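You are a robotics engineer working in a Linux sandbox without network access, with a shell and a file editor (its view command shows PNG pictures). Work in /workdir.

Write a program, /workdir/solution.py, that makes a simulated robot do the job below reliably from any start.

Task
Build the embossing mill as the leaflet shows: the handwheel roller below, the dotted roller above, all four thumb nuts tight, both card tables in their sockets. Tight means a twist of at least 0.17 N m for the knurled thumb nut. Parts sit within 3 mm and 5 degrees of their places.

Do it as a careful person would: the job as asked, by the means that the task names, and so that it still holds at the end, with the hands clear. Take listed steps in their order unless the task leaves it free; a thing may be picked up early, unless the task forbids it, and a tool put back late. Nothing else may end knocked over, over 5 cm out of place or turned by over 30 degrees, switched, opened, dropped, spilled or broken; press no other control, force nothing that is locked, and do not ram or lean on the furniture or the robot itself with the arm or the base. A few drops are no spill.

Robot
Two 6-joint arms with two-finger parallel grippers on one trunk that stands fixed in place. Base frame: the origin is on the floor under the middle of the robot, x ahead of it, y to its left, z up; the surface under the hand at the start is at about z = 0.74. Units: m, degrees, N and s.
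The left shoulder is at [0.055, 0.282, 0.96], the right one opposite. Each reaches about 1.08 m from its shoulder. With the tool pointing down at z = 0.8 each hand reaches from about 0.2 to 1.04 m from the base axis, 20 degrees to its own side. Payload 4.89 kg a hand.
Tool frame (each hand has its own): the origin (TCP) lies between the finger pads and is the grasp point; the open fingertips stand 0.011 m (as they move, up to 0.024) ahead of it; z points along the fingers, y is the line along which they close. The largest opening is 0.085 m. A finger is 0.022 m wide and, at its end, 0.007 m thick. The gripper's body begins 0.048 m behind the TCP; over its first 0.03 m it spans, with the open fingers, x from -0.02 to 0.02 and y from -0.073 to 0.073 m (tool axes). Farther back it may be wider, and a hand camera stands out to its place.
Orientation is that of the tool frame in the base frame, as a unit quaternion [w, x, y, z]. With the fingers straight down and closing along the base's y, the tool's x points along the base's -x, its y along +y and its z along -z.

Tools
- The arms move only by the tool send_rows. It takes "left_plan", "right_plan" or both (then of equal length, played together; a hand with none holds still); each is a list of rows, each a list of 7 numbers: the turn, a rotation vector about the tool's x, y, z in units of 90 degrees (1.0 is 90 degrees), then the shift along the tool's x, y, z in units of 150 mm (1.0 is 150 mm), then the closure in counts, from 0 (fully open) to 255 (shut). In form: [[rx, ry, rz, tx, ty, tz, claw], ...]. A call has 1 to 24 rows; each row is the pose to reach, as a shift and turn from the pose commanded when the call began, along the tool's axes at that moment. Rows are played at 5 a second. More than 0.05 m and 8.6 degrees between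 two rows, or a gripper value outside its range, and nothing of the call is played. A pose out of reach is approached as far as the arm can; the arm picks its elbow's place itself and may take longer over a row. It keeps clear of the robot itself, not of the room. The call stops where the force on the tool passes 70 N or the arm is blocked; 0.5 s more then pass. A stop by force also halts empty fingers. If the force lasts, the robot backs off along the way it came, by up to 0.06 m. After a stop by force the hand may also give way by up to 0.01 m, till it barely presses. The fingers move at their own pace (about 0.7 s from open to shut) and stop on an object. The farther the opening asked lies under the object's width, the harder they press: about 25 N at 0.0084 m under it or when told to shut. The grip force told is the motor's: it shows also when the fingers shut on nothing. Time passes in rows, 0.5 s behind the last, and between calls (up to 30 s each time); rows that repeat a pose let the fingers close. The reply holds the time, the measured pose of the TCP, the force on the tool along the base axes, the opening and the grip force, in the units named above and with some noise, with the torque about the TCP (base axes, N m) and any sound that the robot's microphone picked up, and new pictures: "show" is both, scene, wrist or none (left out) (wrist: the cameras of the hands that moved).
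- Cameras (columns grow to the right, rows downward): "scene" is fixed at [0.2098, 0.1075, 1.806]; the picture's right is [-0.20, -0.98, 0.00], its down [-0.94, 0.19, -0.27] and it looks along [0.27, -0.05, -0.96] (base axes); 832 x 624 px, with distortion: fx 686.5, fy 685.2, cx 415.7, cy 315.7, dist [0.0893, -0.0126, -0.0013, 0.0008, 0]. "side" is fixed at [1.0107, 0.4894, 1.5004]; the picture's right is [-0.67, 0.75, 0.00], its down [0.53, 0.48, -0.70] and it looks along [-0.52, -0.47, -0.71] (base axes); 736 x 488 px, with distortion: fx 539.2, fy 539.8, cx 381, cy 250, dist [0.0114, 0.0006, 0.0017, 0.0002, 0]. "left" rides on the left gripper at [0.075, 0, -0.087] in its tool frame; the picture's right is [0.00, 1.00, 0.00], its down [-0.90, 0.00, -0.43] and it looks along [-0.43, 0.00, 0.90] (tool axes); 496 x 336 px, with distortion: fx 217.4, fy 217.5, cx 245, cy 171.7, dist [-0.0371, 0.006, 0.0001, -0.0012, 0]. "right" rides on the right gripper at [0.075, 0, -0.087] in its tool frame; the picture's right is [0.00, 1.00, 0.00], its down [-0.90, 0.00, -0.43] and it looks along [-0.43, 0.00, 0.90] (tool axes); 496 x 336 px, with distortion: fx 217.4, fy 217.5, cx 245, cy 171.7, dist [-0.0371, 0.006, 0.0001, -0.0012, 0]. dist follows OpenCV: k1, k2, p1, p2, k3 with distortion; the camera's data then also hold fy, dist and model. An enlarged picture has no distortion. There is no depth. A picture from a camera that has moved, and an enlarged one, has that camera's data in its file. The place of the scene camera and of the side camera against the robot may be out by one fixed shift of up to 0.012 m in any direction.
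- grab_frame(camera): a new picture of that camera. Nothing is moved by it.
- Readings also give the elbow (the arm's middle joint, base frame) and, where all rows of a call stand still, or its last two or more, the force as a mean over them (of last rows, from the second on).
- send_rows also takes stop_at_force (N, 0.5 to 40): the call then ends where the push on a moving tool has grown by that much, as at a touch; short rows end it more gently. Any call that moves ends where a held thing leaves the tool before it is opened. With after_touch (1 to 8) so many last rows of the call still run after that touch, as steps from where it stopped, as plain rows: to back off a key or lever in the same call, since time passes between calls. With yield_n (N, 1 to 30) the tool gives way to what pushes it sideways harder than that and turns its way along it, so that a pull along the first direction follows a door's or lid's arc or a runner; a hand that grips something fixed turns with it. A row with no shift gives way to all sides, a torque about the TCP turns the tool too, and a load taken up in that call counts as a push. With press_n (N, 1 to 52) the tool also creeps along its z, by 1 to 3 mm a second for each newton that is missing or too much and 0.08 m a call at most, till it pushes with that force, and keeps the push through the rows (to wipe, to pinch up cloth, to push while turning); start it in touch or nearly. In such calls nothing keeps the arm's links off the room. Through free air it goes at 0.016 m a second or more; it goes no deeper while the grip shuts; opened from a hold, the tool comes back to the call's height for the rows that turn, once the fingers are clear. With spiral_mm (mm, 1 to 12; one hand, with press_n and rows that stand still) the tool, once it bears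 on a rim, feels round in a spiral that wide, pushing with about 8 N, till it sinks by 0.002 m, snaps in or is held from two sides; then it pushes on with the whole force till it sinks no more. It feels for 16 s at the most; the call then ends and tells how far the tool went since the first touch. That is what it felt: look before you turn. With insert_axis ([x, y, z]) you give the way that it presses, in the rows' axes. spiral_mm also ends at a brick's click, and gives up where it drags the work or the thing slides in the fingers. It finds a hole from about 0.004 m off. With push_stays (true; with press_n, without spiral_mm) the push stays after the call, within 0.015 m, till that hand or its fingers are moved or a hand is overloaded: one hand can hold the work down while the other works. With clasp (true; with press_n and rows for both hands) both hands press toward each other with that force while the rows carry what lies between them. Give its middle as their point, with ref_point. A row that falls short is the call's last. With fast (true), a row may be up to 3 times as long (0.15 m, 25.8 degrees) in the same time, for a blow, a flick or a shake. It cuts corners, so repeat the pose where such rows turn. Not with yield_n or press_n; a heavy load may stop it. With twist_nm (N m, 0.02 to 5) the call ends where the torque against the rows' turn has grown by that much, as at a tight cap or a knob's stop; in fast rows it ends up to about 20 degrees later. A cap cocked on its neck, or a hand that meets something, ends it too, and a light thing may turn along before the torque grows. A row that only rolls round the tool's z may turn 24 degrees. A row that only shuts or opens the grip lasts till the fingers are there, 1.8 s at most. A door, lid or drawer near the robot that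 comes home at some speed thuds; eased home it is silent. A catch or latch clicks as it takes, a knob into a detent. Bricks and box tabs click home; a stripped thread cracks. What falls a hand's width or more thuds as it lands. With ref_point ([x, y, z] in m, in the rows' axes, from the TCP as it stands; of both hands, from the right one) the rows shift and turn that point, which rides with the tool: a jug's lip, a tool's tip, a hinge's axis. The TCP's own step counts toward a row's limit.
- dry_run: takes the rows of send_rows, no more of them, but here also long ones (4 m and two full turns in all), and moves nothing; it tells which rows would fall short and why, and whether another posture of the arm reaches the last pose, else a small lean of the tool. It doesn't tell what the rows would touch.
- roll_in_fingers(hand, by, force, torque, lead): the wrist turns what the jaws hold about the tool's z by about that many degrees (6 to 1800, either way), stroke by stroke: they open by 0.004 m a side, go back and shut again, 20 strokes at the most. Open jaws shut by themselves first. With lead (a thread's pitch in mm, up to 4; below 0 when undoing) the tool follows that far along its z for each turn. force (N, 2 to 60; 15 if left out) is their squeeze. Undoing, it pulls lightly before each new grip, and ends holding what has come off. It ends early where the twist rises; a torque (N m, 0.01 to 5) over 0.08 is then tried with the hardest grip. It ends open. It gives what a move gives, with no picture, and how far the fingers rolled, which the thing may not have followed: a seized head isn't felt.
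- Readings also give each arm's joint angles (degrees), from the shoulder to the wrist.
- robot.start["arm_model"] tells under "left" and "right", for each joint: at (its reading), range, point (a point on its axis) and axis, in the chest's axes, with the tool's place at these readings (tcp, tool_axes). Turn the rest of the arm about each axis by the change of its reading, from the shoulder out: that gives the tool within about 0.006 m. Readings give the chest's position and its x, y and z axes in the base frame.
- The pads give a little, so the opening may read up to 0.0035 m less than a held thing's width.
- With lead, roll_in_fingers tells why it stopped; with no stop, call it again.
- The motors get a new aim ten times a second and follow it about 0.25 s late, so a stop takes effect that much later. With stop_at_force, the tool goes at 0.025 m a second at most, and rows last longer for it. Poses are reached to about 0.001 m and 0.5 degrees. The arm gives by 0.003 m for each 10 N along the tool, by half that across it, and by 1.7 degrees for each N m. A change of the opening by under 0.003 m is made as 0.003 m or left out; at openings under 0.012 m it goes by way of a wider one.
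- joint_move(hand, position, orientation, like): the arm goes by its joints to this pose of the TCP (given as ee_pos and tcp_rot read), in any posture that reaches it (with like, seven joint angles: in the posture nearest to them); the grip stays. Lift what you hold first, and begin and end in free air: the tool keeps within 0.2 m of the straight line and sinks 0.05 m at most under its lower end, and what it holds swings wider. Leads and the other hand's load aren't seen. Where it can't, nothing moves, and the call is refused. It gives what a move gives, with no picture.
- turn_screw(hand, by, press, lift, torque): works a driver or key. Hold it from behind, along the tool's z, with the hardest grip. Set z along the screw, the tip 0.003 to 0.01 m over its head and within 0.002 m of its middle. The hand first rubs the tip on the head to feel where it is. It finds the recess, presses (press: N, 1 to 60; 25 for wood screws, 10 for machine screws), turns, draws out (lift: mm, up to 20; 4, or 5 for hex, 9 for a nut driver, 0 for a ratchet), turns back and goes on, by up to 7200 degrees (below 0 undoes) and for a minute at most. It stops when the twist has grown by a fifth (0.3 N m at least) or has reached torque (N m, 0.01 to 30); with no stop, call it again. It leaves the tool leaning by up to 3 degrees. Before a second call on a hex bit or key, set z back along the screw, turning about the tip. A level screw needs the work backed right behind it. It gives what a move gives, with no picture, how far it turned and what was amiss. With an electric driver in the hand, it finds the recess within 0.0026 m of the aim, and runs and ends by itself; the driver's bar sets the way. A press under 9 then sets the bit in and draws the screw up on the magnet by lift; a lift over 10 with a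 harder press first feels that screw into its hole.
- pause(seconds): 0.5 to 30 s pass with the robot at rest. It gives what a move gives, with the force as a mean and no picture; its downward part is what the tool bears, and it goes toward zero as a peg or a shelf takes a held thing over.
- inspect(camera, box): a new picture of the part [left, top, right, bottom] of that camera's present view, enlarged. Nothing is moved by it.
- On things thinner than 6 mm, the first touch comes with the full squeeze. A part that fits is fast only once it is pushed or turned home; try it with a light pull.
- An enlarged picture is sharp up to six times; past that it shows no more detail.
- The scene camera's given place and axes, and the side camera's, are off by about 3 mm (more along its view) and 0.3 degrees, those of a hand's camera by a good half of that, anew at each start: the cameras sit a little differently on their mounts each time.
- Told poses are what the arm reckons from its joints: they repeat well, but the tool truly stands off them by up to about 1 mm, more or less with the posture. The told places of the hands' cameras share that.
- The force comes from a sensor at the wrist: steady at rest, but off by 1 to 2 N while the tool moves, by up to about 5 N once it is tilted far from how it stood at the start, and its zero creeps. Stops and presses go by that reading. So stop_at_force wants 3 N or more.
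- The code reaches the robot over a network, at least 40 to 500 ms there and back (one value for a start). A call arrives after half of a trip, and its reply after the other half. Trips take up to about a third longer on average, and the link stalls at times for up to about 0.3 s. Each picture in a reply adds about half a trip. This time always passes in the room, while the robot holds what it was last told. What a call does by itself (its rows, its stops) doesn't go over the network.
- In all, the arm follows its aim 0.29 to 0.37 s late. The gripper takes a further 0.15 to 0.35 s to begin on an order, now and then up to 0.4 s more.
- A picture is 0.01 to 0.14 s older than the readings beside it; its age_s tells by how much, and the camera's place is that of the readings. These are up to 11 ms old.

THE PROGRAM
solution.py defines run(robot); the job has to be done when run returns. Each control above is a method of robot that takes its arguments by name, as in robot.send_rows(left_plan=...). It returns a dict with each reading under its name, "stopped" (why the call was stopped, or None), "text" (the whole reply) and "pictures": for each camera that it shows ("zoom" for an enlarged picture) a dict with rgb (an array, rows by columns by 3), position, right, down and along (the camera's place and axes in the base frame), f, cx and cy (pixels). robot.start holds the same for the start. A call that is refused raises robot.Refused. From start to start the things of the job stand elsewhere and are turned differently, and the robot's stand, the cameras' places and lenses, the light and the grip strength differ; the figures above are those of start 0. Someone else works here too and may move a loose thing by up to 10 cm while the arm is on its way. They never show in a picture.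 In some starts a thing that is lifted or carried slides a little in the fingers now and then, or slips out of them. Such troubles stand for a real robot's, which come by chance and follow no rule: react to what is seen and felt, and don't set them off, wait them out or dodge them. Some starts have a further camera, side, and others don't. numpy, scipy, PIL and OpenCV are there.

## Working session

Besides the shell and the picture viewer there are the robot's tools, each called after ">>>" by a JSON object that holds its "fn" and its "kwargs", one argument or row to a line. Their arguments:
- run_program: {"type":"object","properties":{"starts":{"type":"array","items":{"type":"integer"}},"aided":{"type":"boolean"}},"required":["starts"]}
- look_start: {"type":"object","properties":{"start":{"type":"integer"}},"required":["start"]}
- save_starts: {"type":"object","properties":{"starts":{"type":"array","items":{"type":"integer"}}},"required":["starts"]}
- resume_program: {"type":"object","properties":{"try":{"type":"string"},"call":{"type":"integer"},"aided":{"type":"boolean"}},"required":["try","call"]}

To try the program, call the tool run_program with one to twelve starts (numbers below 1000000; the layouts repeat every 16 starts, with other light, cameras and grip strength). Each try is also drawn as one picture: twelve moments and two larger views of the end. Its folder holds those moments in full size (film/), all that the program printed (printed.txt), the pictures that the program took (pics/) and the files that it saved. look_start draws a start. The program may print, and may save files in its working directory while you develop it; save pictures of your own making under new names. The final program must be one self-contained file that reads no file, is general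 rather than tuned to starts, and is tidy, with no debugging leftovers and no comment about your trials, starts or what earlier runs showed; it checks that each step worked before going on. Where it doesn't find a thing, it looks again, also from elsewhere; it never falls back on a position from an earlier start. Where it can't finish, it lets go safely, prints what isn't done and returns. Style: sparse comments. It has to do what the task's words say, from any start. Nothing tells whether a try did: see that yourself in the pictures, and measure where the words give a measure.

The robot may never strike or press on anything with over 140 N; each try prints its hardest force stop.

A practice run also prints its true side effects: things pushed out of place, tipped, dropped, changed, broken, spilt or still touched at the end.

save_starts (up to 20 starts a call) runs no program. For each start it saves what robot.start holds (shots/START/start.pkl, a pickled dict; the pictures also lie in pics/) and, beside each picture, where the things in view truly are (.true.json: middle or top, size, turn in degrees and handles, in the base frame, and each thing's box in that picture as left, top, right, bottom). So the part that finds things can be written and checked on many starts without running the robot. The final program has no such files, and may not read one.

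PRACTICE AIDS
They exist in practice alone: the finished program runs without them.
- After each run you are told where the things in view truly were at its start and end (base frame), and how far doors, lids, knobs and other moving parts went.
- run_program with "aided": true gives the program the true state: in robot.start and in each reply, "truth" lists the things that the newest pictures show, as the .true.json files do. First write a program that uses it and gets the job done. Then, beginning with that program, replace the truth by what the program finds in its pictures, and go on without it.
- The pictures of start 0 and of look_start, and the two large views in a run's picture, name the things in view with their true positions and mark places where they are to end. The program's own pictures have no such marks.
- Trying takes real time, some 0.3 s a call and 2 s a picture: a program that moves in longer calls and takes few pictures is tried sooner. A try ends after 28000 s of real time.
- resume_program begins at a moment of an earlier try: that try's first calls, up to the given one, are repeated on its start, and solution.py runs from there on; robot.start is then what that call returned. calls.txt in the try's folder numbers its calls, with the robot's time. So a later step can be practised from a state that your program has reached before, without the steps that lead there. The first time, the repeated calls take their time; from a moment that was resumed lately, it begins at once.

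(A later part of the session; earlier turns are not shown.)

```bash
cd /workdir && ls && wc -l src/*.py && cat mk.sh
```

```text
ex1.py
ex2.py
lib0.py
mk.sh
mont.py
pics
pics.py
runs
shots
solution.py
src
start0
tmp
  205 src/a_geom.py
  194 src/b_models.py
  179 src/c_fit.py
  268 src/d_find.py
  139 src/e_arm.py
  143 src/f_plan.py
  437 src/g_job.py
 1565 total
cd /workdir; cat src/[a-g]_*.py > solution.py; for f in "$@"; do cat tmp/$f.py >> solution.py; done; python3 -c "import solution" && wc -l solution.py
```

```bash
cd /workdir && cat src/a_geom.py src/b_models.py
```

```text
"""Builds the embossing mill: finds each part by its edges, sets it in place and checks it."""
import functools
import itertools
from collections import namedtuple

import cv2
import numpy as np
from scipy import ndimage
from scipy.spatial.distance import cdist
from scipy.spatial.transform import Rotation

MM = 1e-3
EX, EY, EZ = np.eye(3)
HANDS = ("left", "right")
RNG = np.random.default_rng(0)
DOWN = np.diag([-1.0, 1.0, -1.0])
WIDEST, HAND_LENGTH, WRIST_AHEAD, WRIST_ASIDE = 0.085, 0.242, 0.1, 0.133


# ---------------------------------------------------------------- poses (4 x 4, metres)

def unit(v):
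    v = np.asarray(v, float)
    return v / np.maximum(np.linalg.norm(v, axis=-1, keepdims=True), 1e-12)


def turn(axis, degrees):
    return Rotation.from_rotvec(unit(axis) * np.radians(degrees)).as_matrix()


def pose(p=(0, 0, 0), rot=None):
    out = np.eye(4)
    out[:3, 3] = p
    if rot is not None:
        out[:3, :3] = rot
    return out


def inv(t):
    return pose(-t[:3, :3].T @ t[:3, 3], t[:3, :3].T)


def apply(t, points):
    return np.asarray(points) @ t[:3, :3].T + t[:3, 3]


def shifted(t, by):
    return pose(t[:3, 3] + by, t[:3, :3])


def nudged(t, delta):
    """The pose shifted by delta[:3] and turned about its own origin by the vector delta[3:]."""
    return pose(t[:3, 3] + delta[:3], Rotation.from_rotvec(delta[3:]).as_matrix() @ t[:3, :3])


def rotvec(a, b):
    return Rotation.from_matrix(b[:3, :3] @ a[:3, :3].T).as_rotvec()


def angle(a, b):
    return np.degrees(np.linalg.norm(rotvec(a, b)))


def gap(a, b):
    return np.linalg.norm(a[:3, 3] - b[:3, 3])


def between(u, v):
    return np.degrees(np.arccos(np.clip(unit(u) @ unit(v), -1, 1)))


def swing(u, v):
    """The smallest turn that takes direction u to direction v."""
    axis = np.cross(u, v)
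    if np.linalg.norm(axis) < 1e-9:
        axis = np.cross(u, EX if abs(u[0]) < 0.9 else EY)
    return turn(axis, between(u, v))


def heading(v):
    return np.degrees(np.arctan2(v[1], v[0]))


def box(middle, half):
    return middle + np.array(list(itertools.product((-1, 1), repeat=3))) * half


# ---------------------------------------------------------------- shapes (given in mm)

class Shape:
    """Boxes and rods that fill a part, and the edges that a camera sees on it."""

    def __init__(self, size):
        self.size = size * MM
        self.boxes, self.rods, self.rounds = [], [], []
        self.points, self.tangents = np.zeros((0, 3)), np.zeros((0, 3))
        self.weights = np.zeros(0)

    def add(self, points, tangents, weight):
        self.points = np.vstack([self.points, points * MM])
        self.tangents = np.vstack([self.tangents, np.broadcast_to(tangents, points.shape)])
        self.weights = np.r_[self.weights, np.full(len(points), weight)]

    def line(self, a, b, step=3.0, weight=1.0):
        a, b = np.array(a, float), np.array(b, float)
        n = max(1, int(np.linalg.norm(b - a) / step))
        self.add(a + np.outer((np.arange(n) + 0.5) / n, b - a), unit(b - a), weight)

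    def arc(self, centre, u, v, radius, degrees=360, n=16, weight=1.0):
        a = np.radians(degrees) * (np.arange(n)[:, None] + 0.5) / n
        self.add(centre + radius * (np.cos(a) * u + np.sin(a) * v), np.cos(a) * v - np.sin(a) * u, weight)

    def frame(self, lo, hi, z, inset=0.0, step=3.0, weight=1.0):
        for x in (lo[0], hi[0]):
            self.line((x, lo[1] + inset, z), (x, hi[1] - inset, z), step, weight)
        for y in (lo[1], hi[1]):
            self.line((lo[0] + inset, y, z), (hi[0] - inset, y, z), step, weight)

    def box(self, lo, hi, edges=True, step=3.0):
        lo, hi = np.minimum(lo, hi).astype(float), np.maximum(lo, hi).astype(float)
        self.boxes.append(((lo + hi) / 2 * MM, (hi - lo) / 2 * MM))
        if edges:
            self.frame(lo, hi, lo[2], step=step)
            self.frame(lo, hi, hi[2], step=step)
            for x, y in itertools.product((lo[0], hi[0]), (lo[1], hi[1])):
                self.line((x, y, lo[2]), (x, y, hi[2]), step)

    def rod(self, centre, axis, half, radius, step=3.0, weight=1.0):
        centre = np.array(centre, float)
        self.rods.append((centre * MM, axis, half * MM, radius * MM))
        n = max(2, int(2 * half / step))
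        along = np.outer((np.arange(n) + 0.5) / n * 2 * half - half, np.eye(3)[axis])
        if weight:
            self.rounds.append(((centre + along) * MM, np.eye(3)[axis], radius * MM, weight))

    def outline(self, eye):
        """Edge points, tangents and weights, with the silhouettes of the rods as seen from eye."""
        points, tangents, weights = [self.points], [self.tangents], [self.weights]
        for spine, axis, radius, weight in self.rounds:
            out = eye - spine[0]
            out -= axis * (out @ axis)
            c = min(radius / max(np.linalg.norm(out), 1e-6), 1.0)
            for side in (-1, 1):
                points.append(spine + radius * (c * unit(out) + side * np.sqrt(1 - c * c) * np.cross(axis, unit(out))))
                tangents.append(np.broadcast_to(axis, spine.shape))
                weights.append(np.full(len(spine), weight))
        return np.vstack(points), np.vstack(tangents), np.concatenate(weights)

    def hides(self, eye, points, grow):
        """Which points lie behind or inside this shape (grown by so much), seen from eye."""
        ray = points - eye
        ray = np.where(np.abs(ray) < 1e-9, 1e-9, ray)
        hidden = np.zeros(len(points), bool)
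        for centre, half in self.boxes:
            a, b = (centre - half - grow - eye) / ray, (centre + half + grow - eye) / ray
            near, far = np.minimum(a, b).max(1), np.maximum(a, b).min(1)
            hidden |= (near < far) & (near < 1) & (far > 0)
        for centre, axis, half, radius in self.rods:
            across = [k for k in range(3) if k != axis]
            o, d = (eye - centre)[across], ray[:, across]
            dd, od = (d * d).sum(1), d @ o
            root = np.sqrt(np.maximum(od * od - dd * (o @ o - (radius + grow) ** 2), 0))
            a, b = [(centre[axis] + s * (half + grow) - eye[axis]) / ray[:, axis] for s in (-1, 1)]
            near = np.maximum((-od - root) / dd, np.minimum(a, b))
            far = np.minimum((-od + root) / dd, np.maximum(a, b))
            hidden |= (near < far) & (near < 1) & (far > 0)
        return hidden

    def distance(self, points):
        """Signed distance of points from the shape."""
        best = np.full(len(points), np.inf)
        offsets = [np.abs(points - centre) - half for centre, half in self.boxes]
        for centre, axis, half, radius in self.rods:
            d = points - centre
            offsets.append(np.c_[np.abs(d[:, axis]) - half, np.linalg.norm(np.delete(d, axis, 1), axis=1) - radius])
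        for q in offsets:
            best = np.minimum(best, np.linalg.norm(np.maximum(q, 0), axis=1) + np.minimum(q.max(1), 0))
        return best

    def height(self, points, floor):
        """The top of the boxes over each point, or the floor."""
        top = np.zeros(len(points)) + floor
        for centre, half in self.boxes:
            over = (np.abs(points[:, :2] - centre[:2]) < half[:2]).all(1)
            top[over] = np.maximum(top[over], centre[2] + half[2])
        return top

    def skin(self):
        return self.dotted(4 * MM)

    def dotted(self, step):
        """Points spread over the surface."""
        def spread(half):
            return np.linspace(-half, half, int(np.ceil(2 * half / step)) + 1)

        out = []
        for centre, half in self.boxes:
            grid = np.stack(np.meshgrid(*[spread(h) for h in half]), -1).reshape(-1, 3)
            out.append(centre + grid[(np.abs(grid) > half - 1e-9).any(1)])
        for centre, axis, half, radius in self.rods:
            a = np.linspace(0, 2 * np.pi, 4 * int(np.ceil(1.6 * radius / step)), endpoint=False)
            ring = np.insert(radius * np.c_[np.cos(a), np.sin(a)], axis, 0, 1)
            out += [centre + ring + s * np.eye(3)[axis] for s in spread(half)]
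        return np.vstack(out)


def block_shape(height, grooves):
    s, h = Shape(40), height / 2
    s.box((-39, -10, -h), (39, 10, h), edges=False)
    for face, end in itertools.product((-1, 1), repeat=2):
        z, groove = face * h, 5.1 if face in grooves else 0
        s.line((39 * end, -10, z), (39 * end, 10, z), 2)
        s.line((39 * end, 10 * face, -h), (39 * end, 10 * face, h))
        s.arc((28 * end, 0, z), EX, EY, 3.4)
        for k in (-1, 1):
            s.line((groove * k, 10 * end, z), (39 * k, 10 * end, z))
        if groove:
            s.line((groove * end, -10, z), (groove * end, 10, z), 1.5)
            s.arc((0, 10 * end, z), EX, -face * EZ, groove, 180, 10)
    return s


def roller_shape(wheel):
    s = Shape(90)
    s.rod((0, 0, 0), 1, 58.4, 13)
    for k in (-1, 1):
        end = 98 if wheel and k < 0 else 82
        s.arc((0, 58.4 * k, 0), EX, EZ, 13, n=28)
        s.arc((0, 59.4 * k, 0), EX, EZ, 12, n=28)
        s.rod((0, k * (59.4 + end) / 2, 0), 1, (end - 59.4) / 2, 5)
        s.arc((0, end * k, 0), EX, EZ, 4.8)
        if wheel:
            s.arc((0, -106 + 7.5 * k, 0), EX, EZ, 21.8, n=36)
    if wheel:
        s.rod((0, -106, 0), 1, 6.5, 22.6)
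    return s


def nut_shape():
    s = Shape(11)
    s.rod((0, 0, 1.5), 2, 4.4, 11.1, 1.5)
    s.rod((0, 0, 1.5), 2, 5, 10.6, weight=0)
    s.rod((0, 0, -5), 2, 1.5, 7, 1.5)
    for z, radius, n in ((6.5, 10.7, 40), (-2.9, 11.1, 40), (-6.5, 7, 24), (6.5, 3.9, 24), (-6.5, 3.5, 20)):
        s.arc((0, 0, z), EX, EY, radius, n=n)
    return s


def table_shape():
    s = Shape(56)
    s.box((-12, -30, -23.5), (12, 30, 5.5))
    s.box((-25, -56, 5.5), (25, 56, 9.5))
    for k in (-1, 1):
        s.box((-25, 52 * k, 9.5), (25, 56 * k, 23.5), step=2.5)
    return s


def base_shape():
    s = Shape(90)
    s.box((-62, -86, 0), (62, 86, 18), edges=False)
    s.box((-64, -88, 2), (64, 88, 16), edges=False)
    for k, z in itertools.product((-1, 1), (2, 16)):
        s.rod((62 * k, 0, z), 1, 84, 2, 5, 0.5)
        s.rod((0, 86 * k, z), 0, 60, 2, 5, 0.5)
    for e in (-1, 1):
        x = 42 * e
        s.frame((x - 12.5, -30.5), (x + 12.5, 30.5), 28, 1, 2.5)
        s.frame((x - 16.5, -34.5), (x + 16.5, 34.5), 28, 3, 2.5)
        for k in (-1, 1):
            s.box((x + 12.5 * k, -34.5, 18), (x + 16.5 * k, 34.5, 28), edges=False)
            s.box((x - 12.5, 30.5 * k, 18), (x + 12.5, 34.5 * k, 28), edges=False)
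            s.rod((28 * e, 70 * k, 48), 2, 30, 2.9)
            s.rod((28 * e, 70 * k, 85.5), 2, 7.5, 3.0, 1.5)
            s.arc((28 * e, 70 * k, 94), EX, EY, 2.1, n=8)
    return s


def fingertip(width):
    """How far the fingertips stand ahead of the TCP at this opening."""
    return np.sqrt((57.15 * MM) ** 2 - (width / 2 - 5.5 * MM) ** 2) - 32.5 * MM


@functools.lru_cache(64)
def gripper_shape(width, camera=False):
    s, w, tip = Shape(100), width / MM / 2, fingertip(width) / MM
    for k in (-1, 1):
        for half, inner, outer, front, back in ((11, w, w + 7, tip, tip - 38), (8, w + 7, w + 13, tip - 7, tip - 40),
                                                (14, w, w + 33, tip - 40, tip - 58), (19, 0.4 * w, 62 + w / 4, tip - 58, -92)):
            s.box((-half, inner * k, back), (half, outer * k, front), edges=False)
    s.box((-19, -40, -100), (19, 40, -47), edges=False)
    s.box((-56, -17, -123), (-30, 17, -84), edges=False)
    if camera:
        s.box((30, -17, -120), (93, 17, -83), edges=False)
    s.rod((0, 0, -150), 2, 50, 39, weight=0)
    return s


def board_shape():
    s = Shape(400)
    s.box((-225, -380, -9), (105, 380, 0), edges=False)
    return s


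def cradles_shape():
    s = Shape(200)
    for y, k in itertools.product((-183, -47, 47, 183), (-1, 1)):
        s.box((-145, y - 6, 0), (-145 + 16 * k, y + 6, 20), edges=False)
        s.box((-145 + 6 * k, y - 6, 20), (-145 + 16 * k, y + 6, 30), edges=False)
    return s


Grasp = namedtuple("Grasp", "at width cost")


def grasps_at(point, axis, width, depths):
    """Tool poses in a part's frame that close on a point along an axis, from all round it."""
    first, width = EX if abs(axis[2]) > 0.9 else EZ, width * MM
    for a, sign, depth in itertools.product(np.arange(0, 360, 7.5), (1, -1), depths):
        y, z = sign * axis, turn(axis, a) @ first
        at = pose(np.array(point) * MM + z * (depth * MM - fingertip(width)), np.c_[np.cross(y, z), y, z])
        yield Grasp(at, width, 0.2 * np.linalg.norm(point) + max(depths) - depth)


class Kind:
    """A kind of part: its looks, the ways it can lie, its grips, and its places on the base (mm)."""

    def __init__(self, name, shape, colour, rests, twins, grips, slots, entry, axis=None, push=10, rise=0):
        self.name, self.shape, self.skin, self.colour, self.rests = name, shape, shape.skin, colour, rests
        self.axis, self.push, self.entry, self.rise = axis, push, entry * MM, rise * MM
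        self.twins = [pose(rot=t) for t in twins]
        self.slots = [pose(np.array(s) * MM) for s in slots]
        self.grasps = [g for grip in grips for g in grasps_at(*grip)]

    def leans(self):
        """Ways to lean on something that look different, some 20 degrees apart."""
        if self.axis is not None:
            return [turn(EX, a) for a in (range(-30, 31, 10) if self.axis == 1 else range(0, 181, 20))]
        ups = [turn(EZ, 137.5 * i) @ (np.sqrt(1 - z * z), 0, z) for i, z in enumerate(np.linspace(-0.99, 0.99, 80))]
        return [swing(up, EZ) for up in ups if np.argmax([apply(t, up) @ (1, 0, 1) for t in self.twins]) == 0]

    def squared(self, at):
        """The same pose, with a round part spun about its axis till its x is level and its z points up."""
        if self.axis is None or abs(at[2, self.axis]) > 0.9999:
            return at
        axis = at[:3, self.axis]
        x = unit(np.cross(axis, EZ))
        return pose(at[:3, 3], np.c_[x, axis, np.cross(x, axis)] if self.axis == 1 else np.c_[x, np.cross(axis, x), axis])

    def sits(self, at, place, rise=0.0):
        """Whether a part at this pose is on a place, or up to so much above it."""
        turns = [angle(at, place @ t) if self.axis is None else between(at[:3, self.axis], (place @ t)[:3, self.axis])
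                 for t in self.twins]
        return min(turns) < 4 and gap(at, shifted(place, EZ * np.clip(at[2, 3] - place[2, 3], 0, rise))) < 2.7 * MM

    def stances(self, rest):
        """The turns about the vertical of one way to lie that look different."""
        own = [rest @ t[:3, :3] @ rest.T for t in self.twins]
        period = 360 / sum(t[2, 2] > 0.999 for t in own)
        n = int(np.ceil(np.radians(period) * self.shape.size / (4.5 * MM)))
        return [turn(EZ, period * i / n) @ rest for i in range(n)]


def make_kinds():
    """The kinds in the order of the leaflet. A grip is: point, closing axis, width, fingertip depths."""
    same, half = np.eye(3), [np.eye(3), turn(EZ, 180)]
    lying = [same, turn(EX, 90), turn(EY, 90), turn(EX, 180)]
    ochre, red = (0.25, 0.63, 4.0, 5.4, 0.23), (0.8, -0.07, 3.8, 5.1, 0.25)

    def block(name, height, grooves, colour, z):
        depths = (6, 3, 0, -2)
        grips = [((x, 0, 0), EY, 20, depths) for x in (0, -14, 14, -28, 28)]
        grips += [((0, 0, 0), EX, 78, depths)] + [((x, 0, 0), EZ, height, depths) for x in (-16, 16)]
        both = len(grooves) == 2
        return Kind(name, block_shape(height, grooves), colour, lying[:3] if both else lying,
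                    half + [turn(EX, 180), turn(EY, 180)] * both, grips, [(0, 70, z), (0, -70, z)], 94 - z + height / 2)

    def roller(name, wheel, colour, z):
        grips = [((0, y - 10 * wheel, 0), EX, 26, (8, 6, 4)) for y in (0, -15, 15, -30, 30)]
        return Kind(name, roller_shape(wheel), colour, [same], [same] if wheel else half, grips, [(0, 0, z)], 13, axis=1)

    spins = [turn(EZ, a) for a in range(0, 360, 15)]
    nut = Kind("thumb nut", nut_shape(), (0.02, 0.0, 4.3, 5.5, 0.19), [same, turn(EX, 40), turn(EX, 90), turn(EX, 180)], spins,
               [(t @ (x, 0, 1.5), t[:, 1], 21.8, (5, 3.5, 2, 0.5)) for t in spins[:12] for x in (0, -5, 5)],
               [(x, y, 86.5) for x in (-28, 28) for y in (70, -70)], 8, axis=2, rise=6)
    table = Kind("card table", table_shape(), (0.04, 0.11, 4.7, 5.7, 0.15),
                 [same] + [turn(EX, a) for a in (13, 45, 90)] + [turn(EY, a) for a in (20, 65, 90, 180)], half,
                 [((x, y, 17), EY, 4.5, (6, 4, 2, 0)) for x in (-14, 14) for y in (-54, 54)]
                 + [((0, y, 7.5), EX, 50, (8,)) for y in (0, -25, 25)]
                 + [((0, 0, -12), EX, 24, (6, 2)), ((0, 0, -12), EY, 60, (6, 2))],
                 [(-42, 0, 41.5), (42, 0, 41.5)], 10, push=5)
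    return [block("lower block", 20, (1,), ochre, 28), roller("handwheel roller", True, (-0.05, -0.06, 4.1, 4.9, 0.145), 38),
            block("spacer block", 26, (-1, 1), (-0.01, -0.02, 3.5, 4.6, 0.14), 51), roller("dotted roller", False, ochre, 64),
            block("bearing cap", 16, (-1,), red, 72), nut, table]


BASE, BOARD, CRADLES, KINDS = base_shape(), board_shape(), cradles_shape(), make_kinds()
NUT, TABLE, GREEN = KINDS[5], KINDS[6], (-0.35, 0.11, 4.3, 5.7, 0.185)
```

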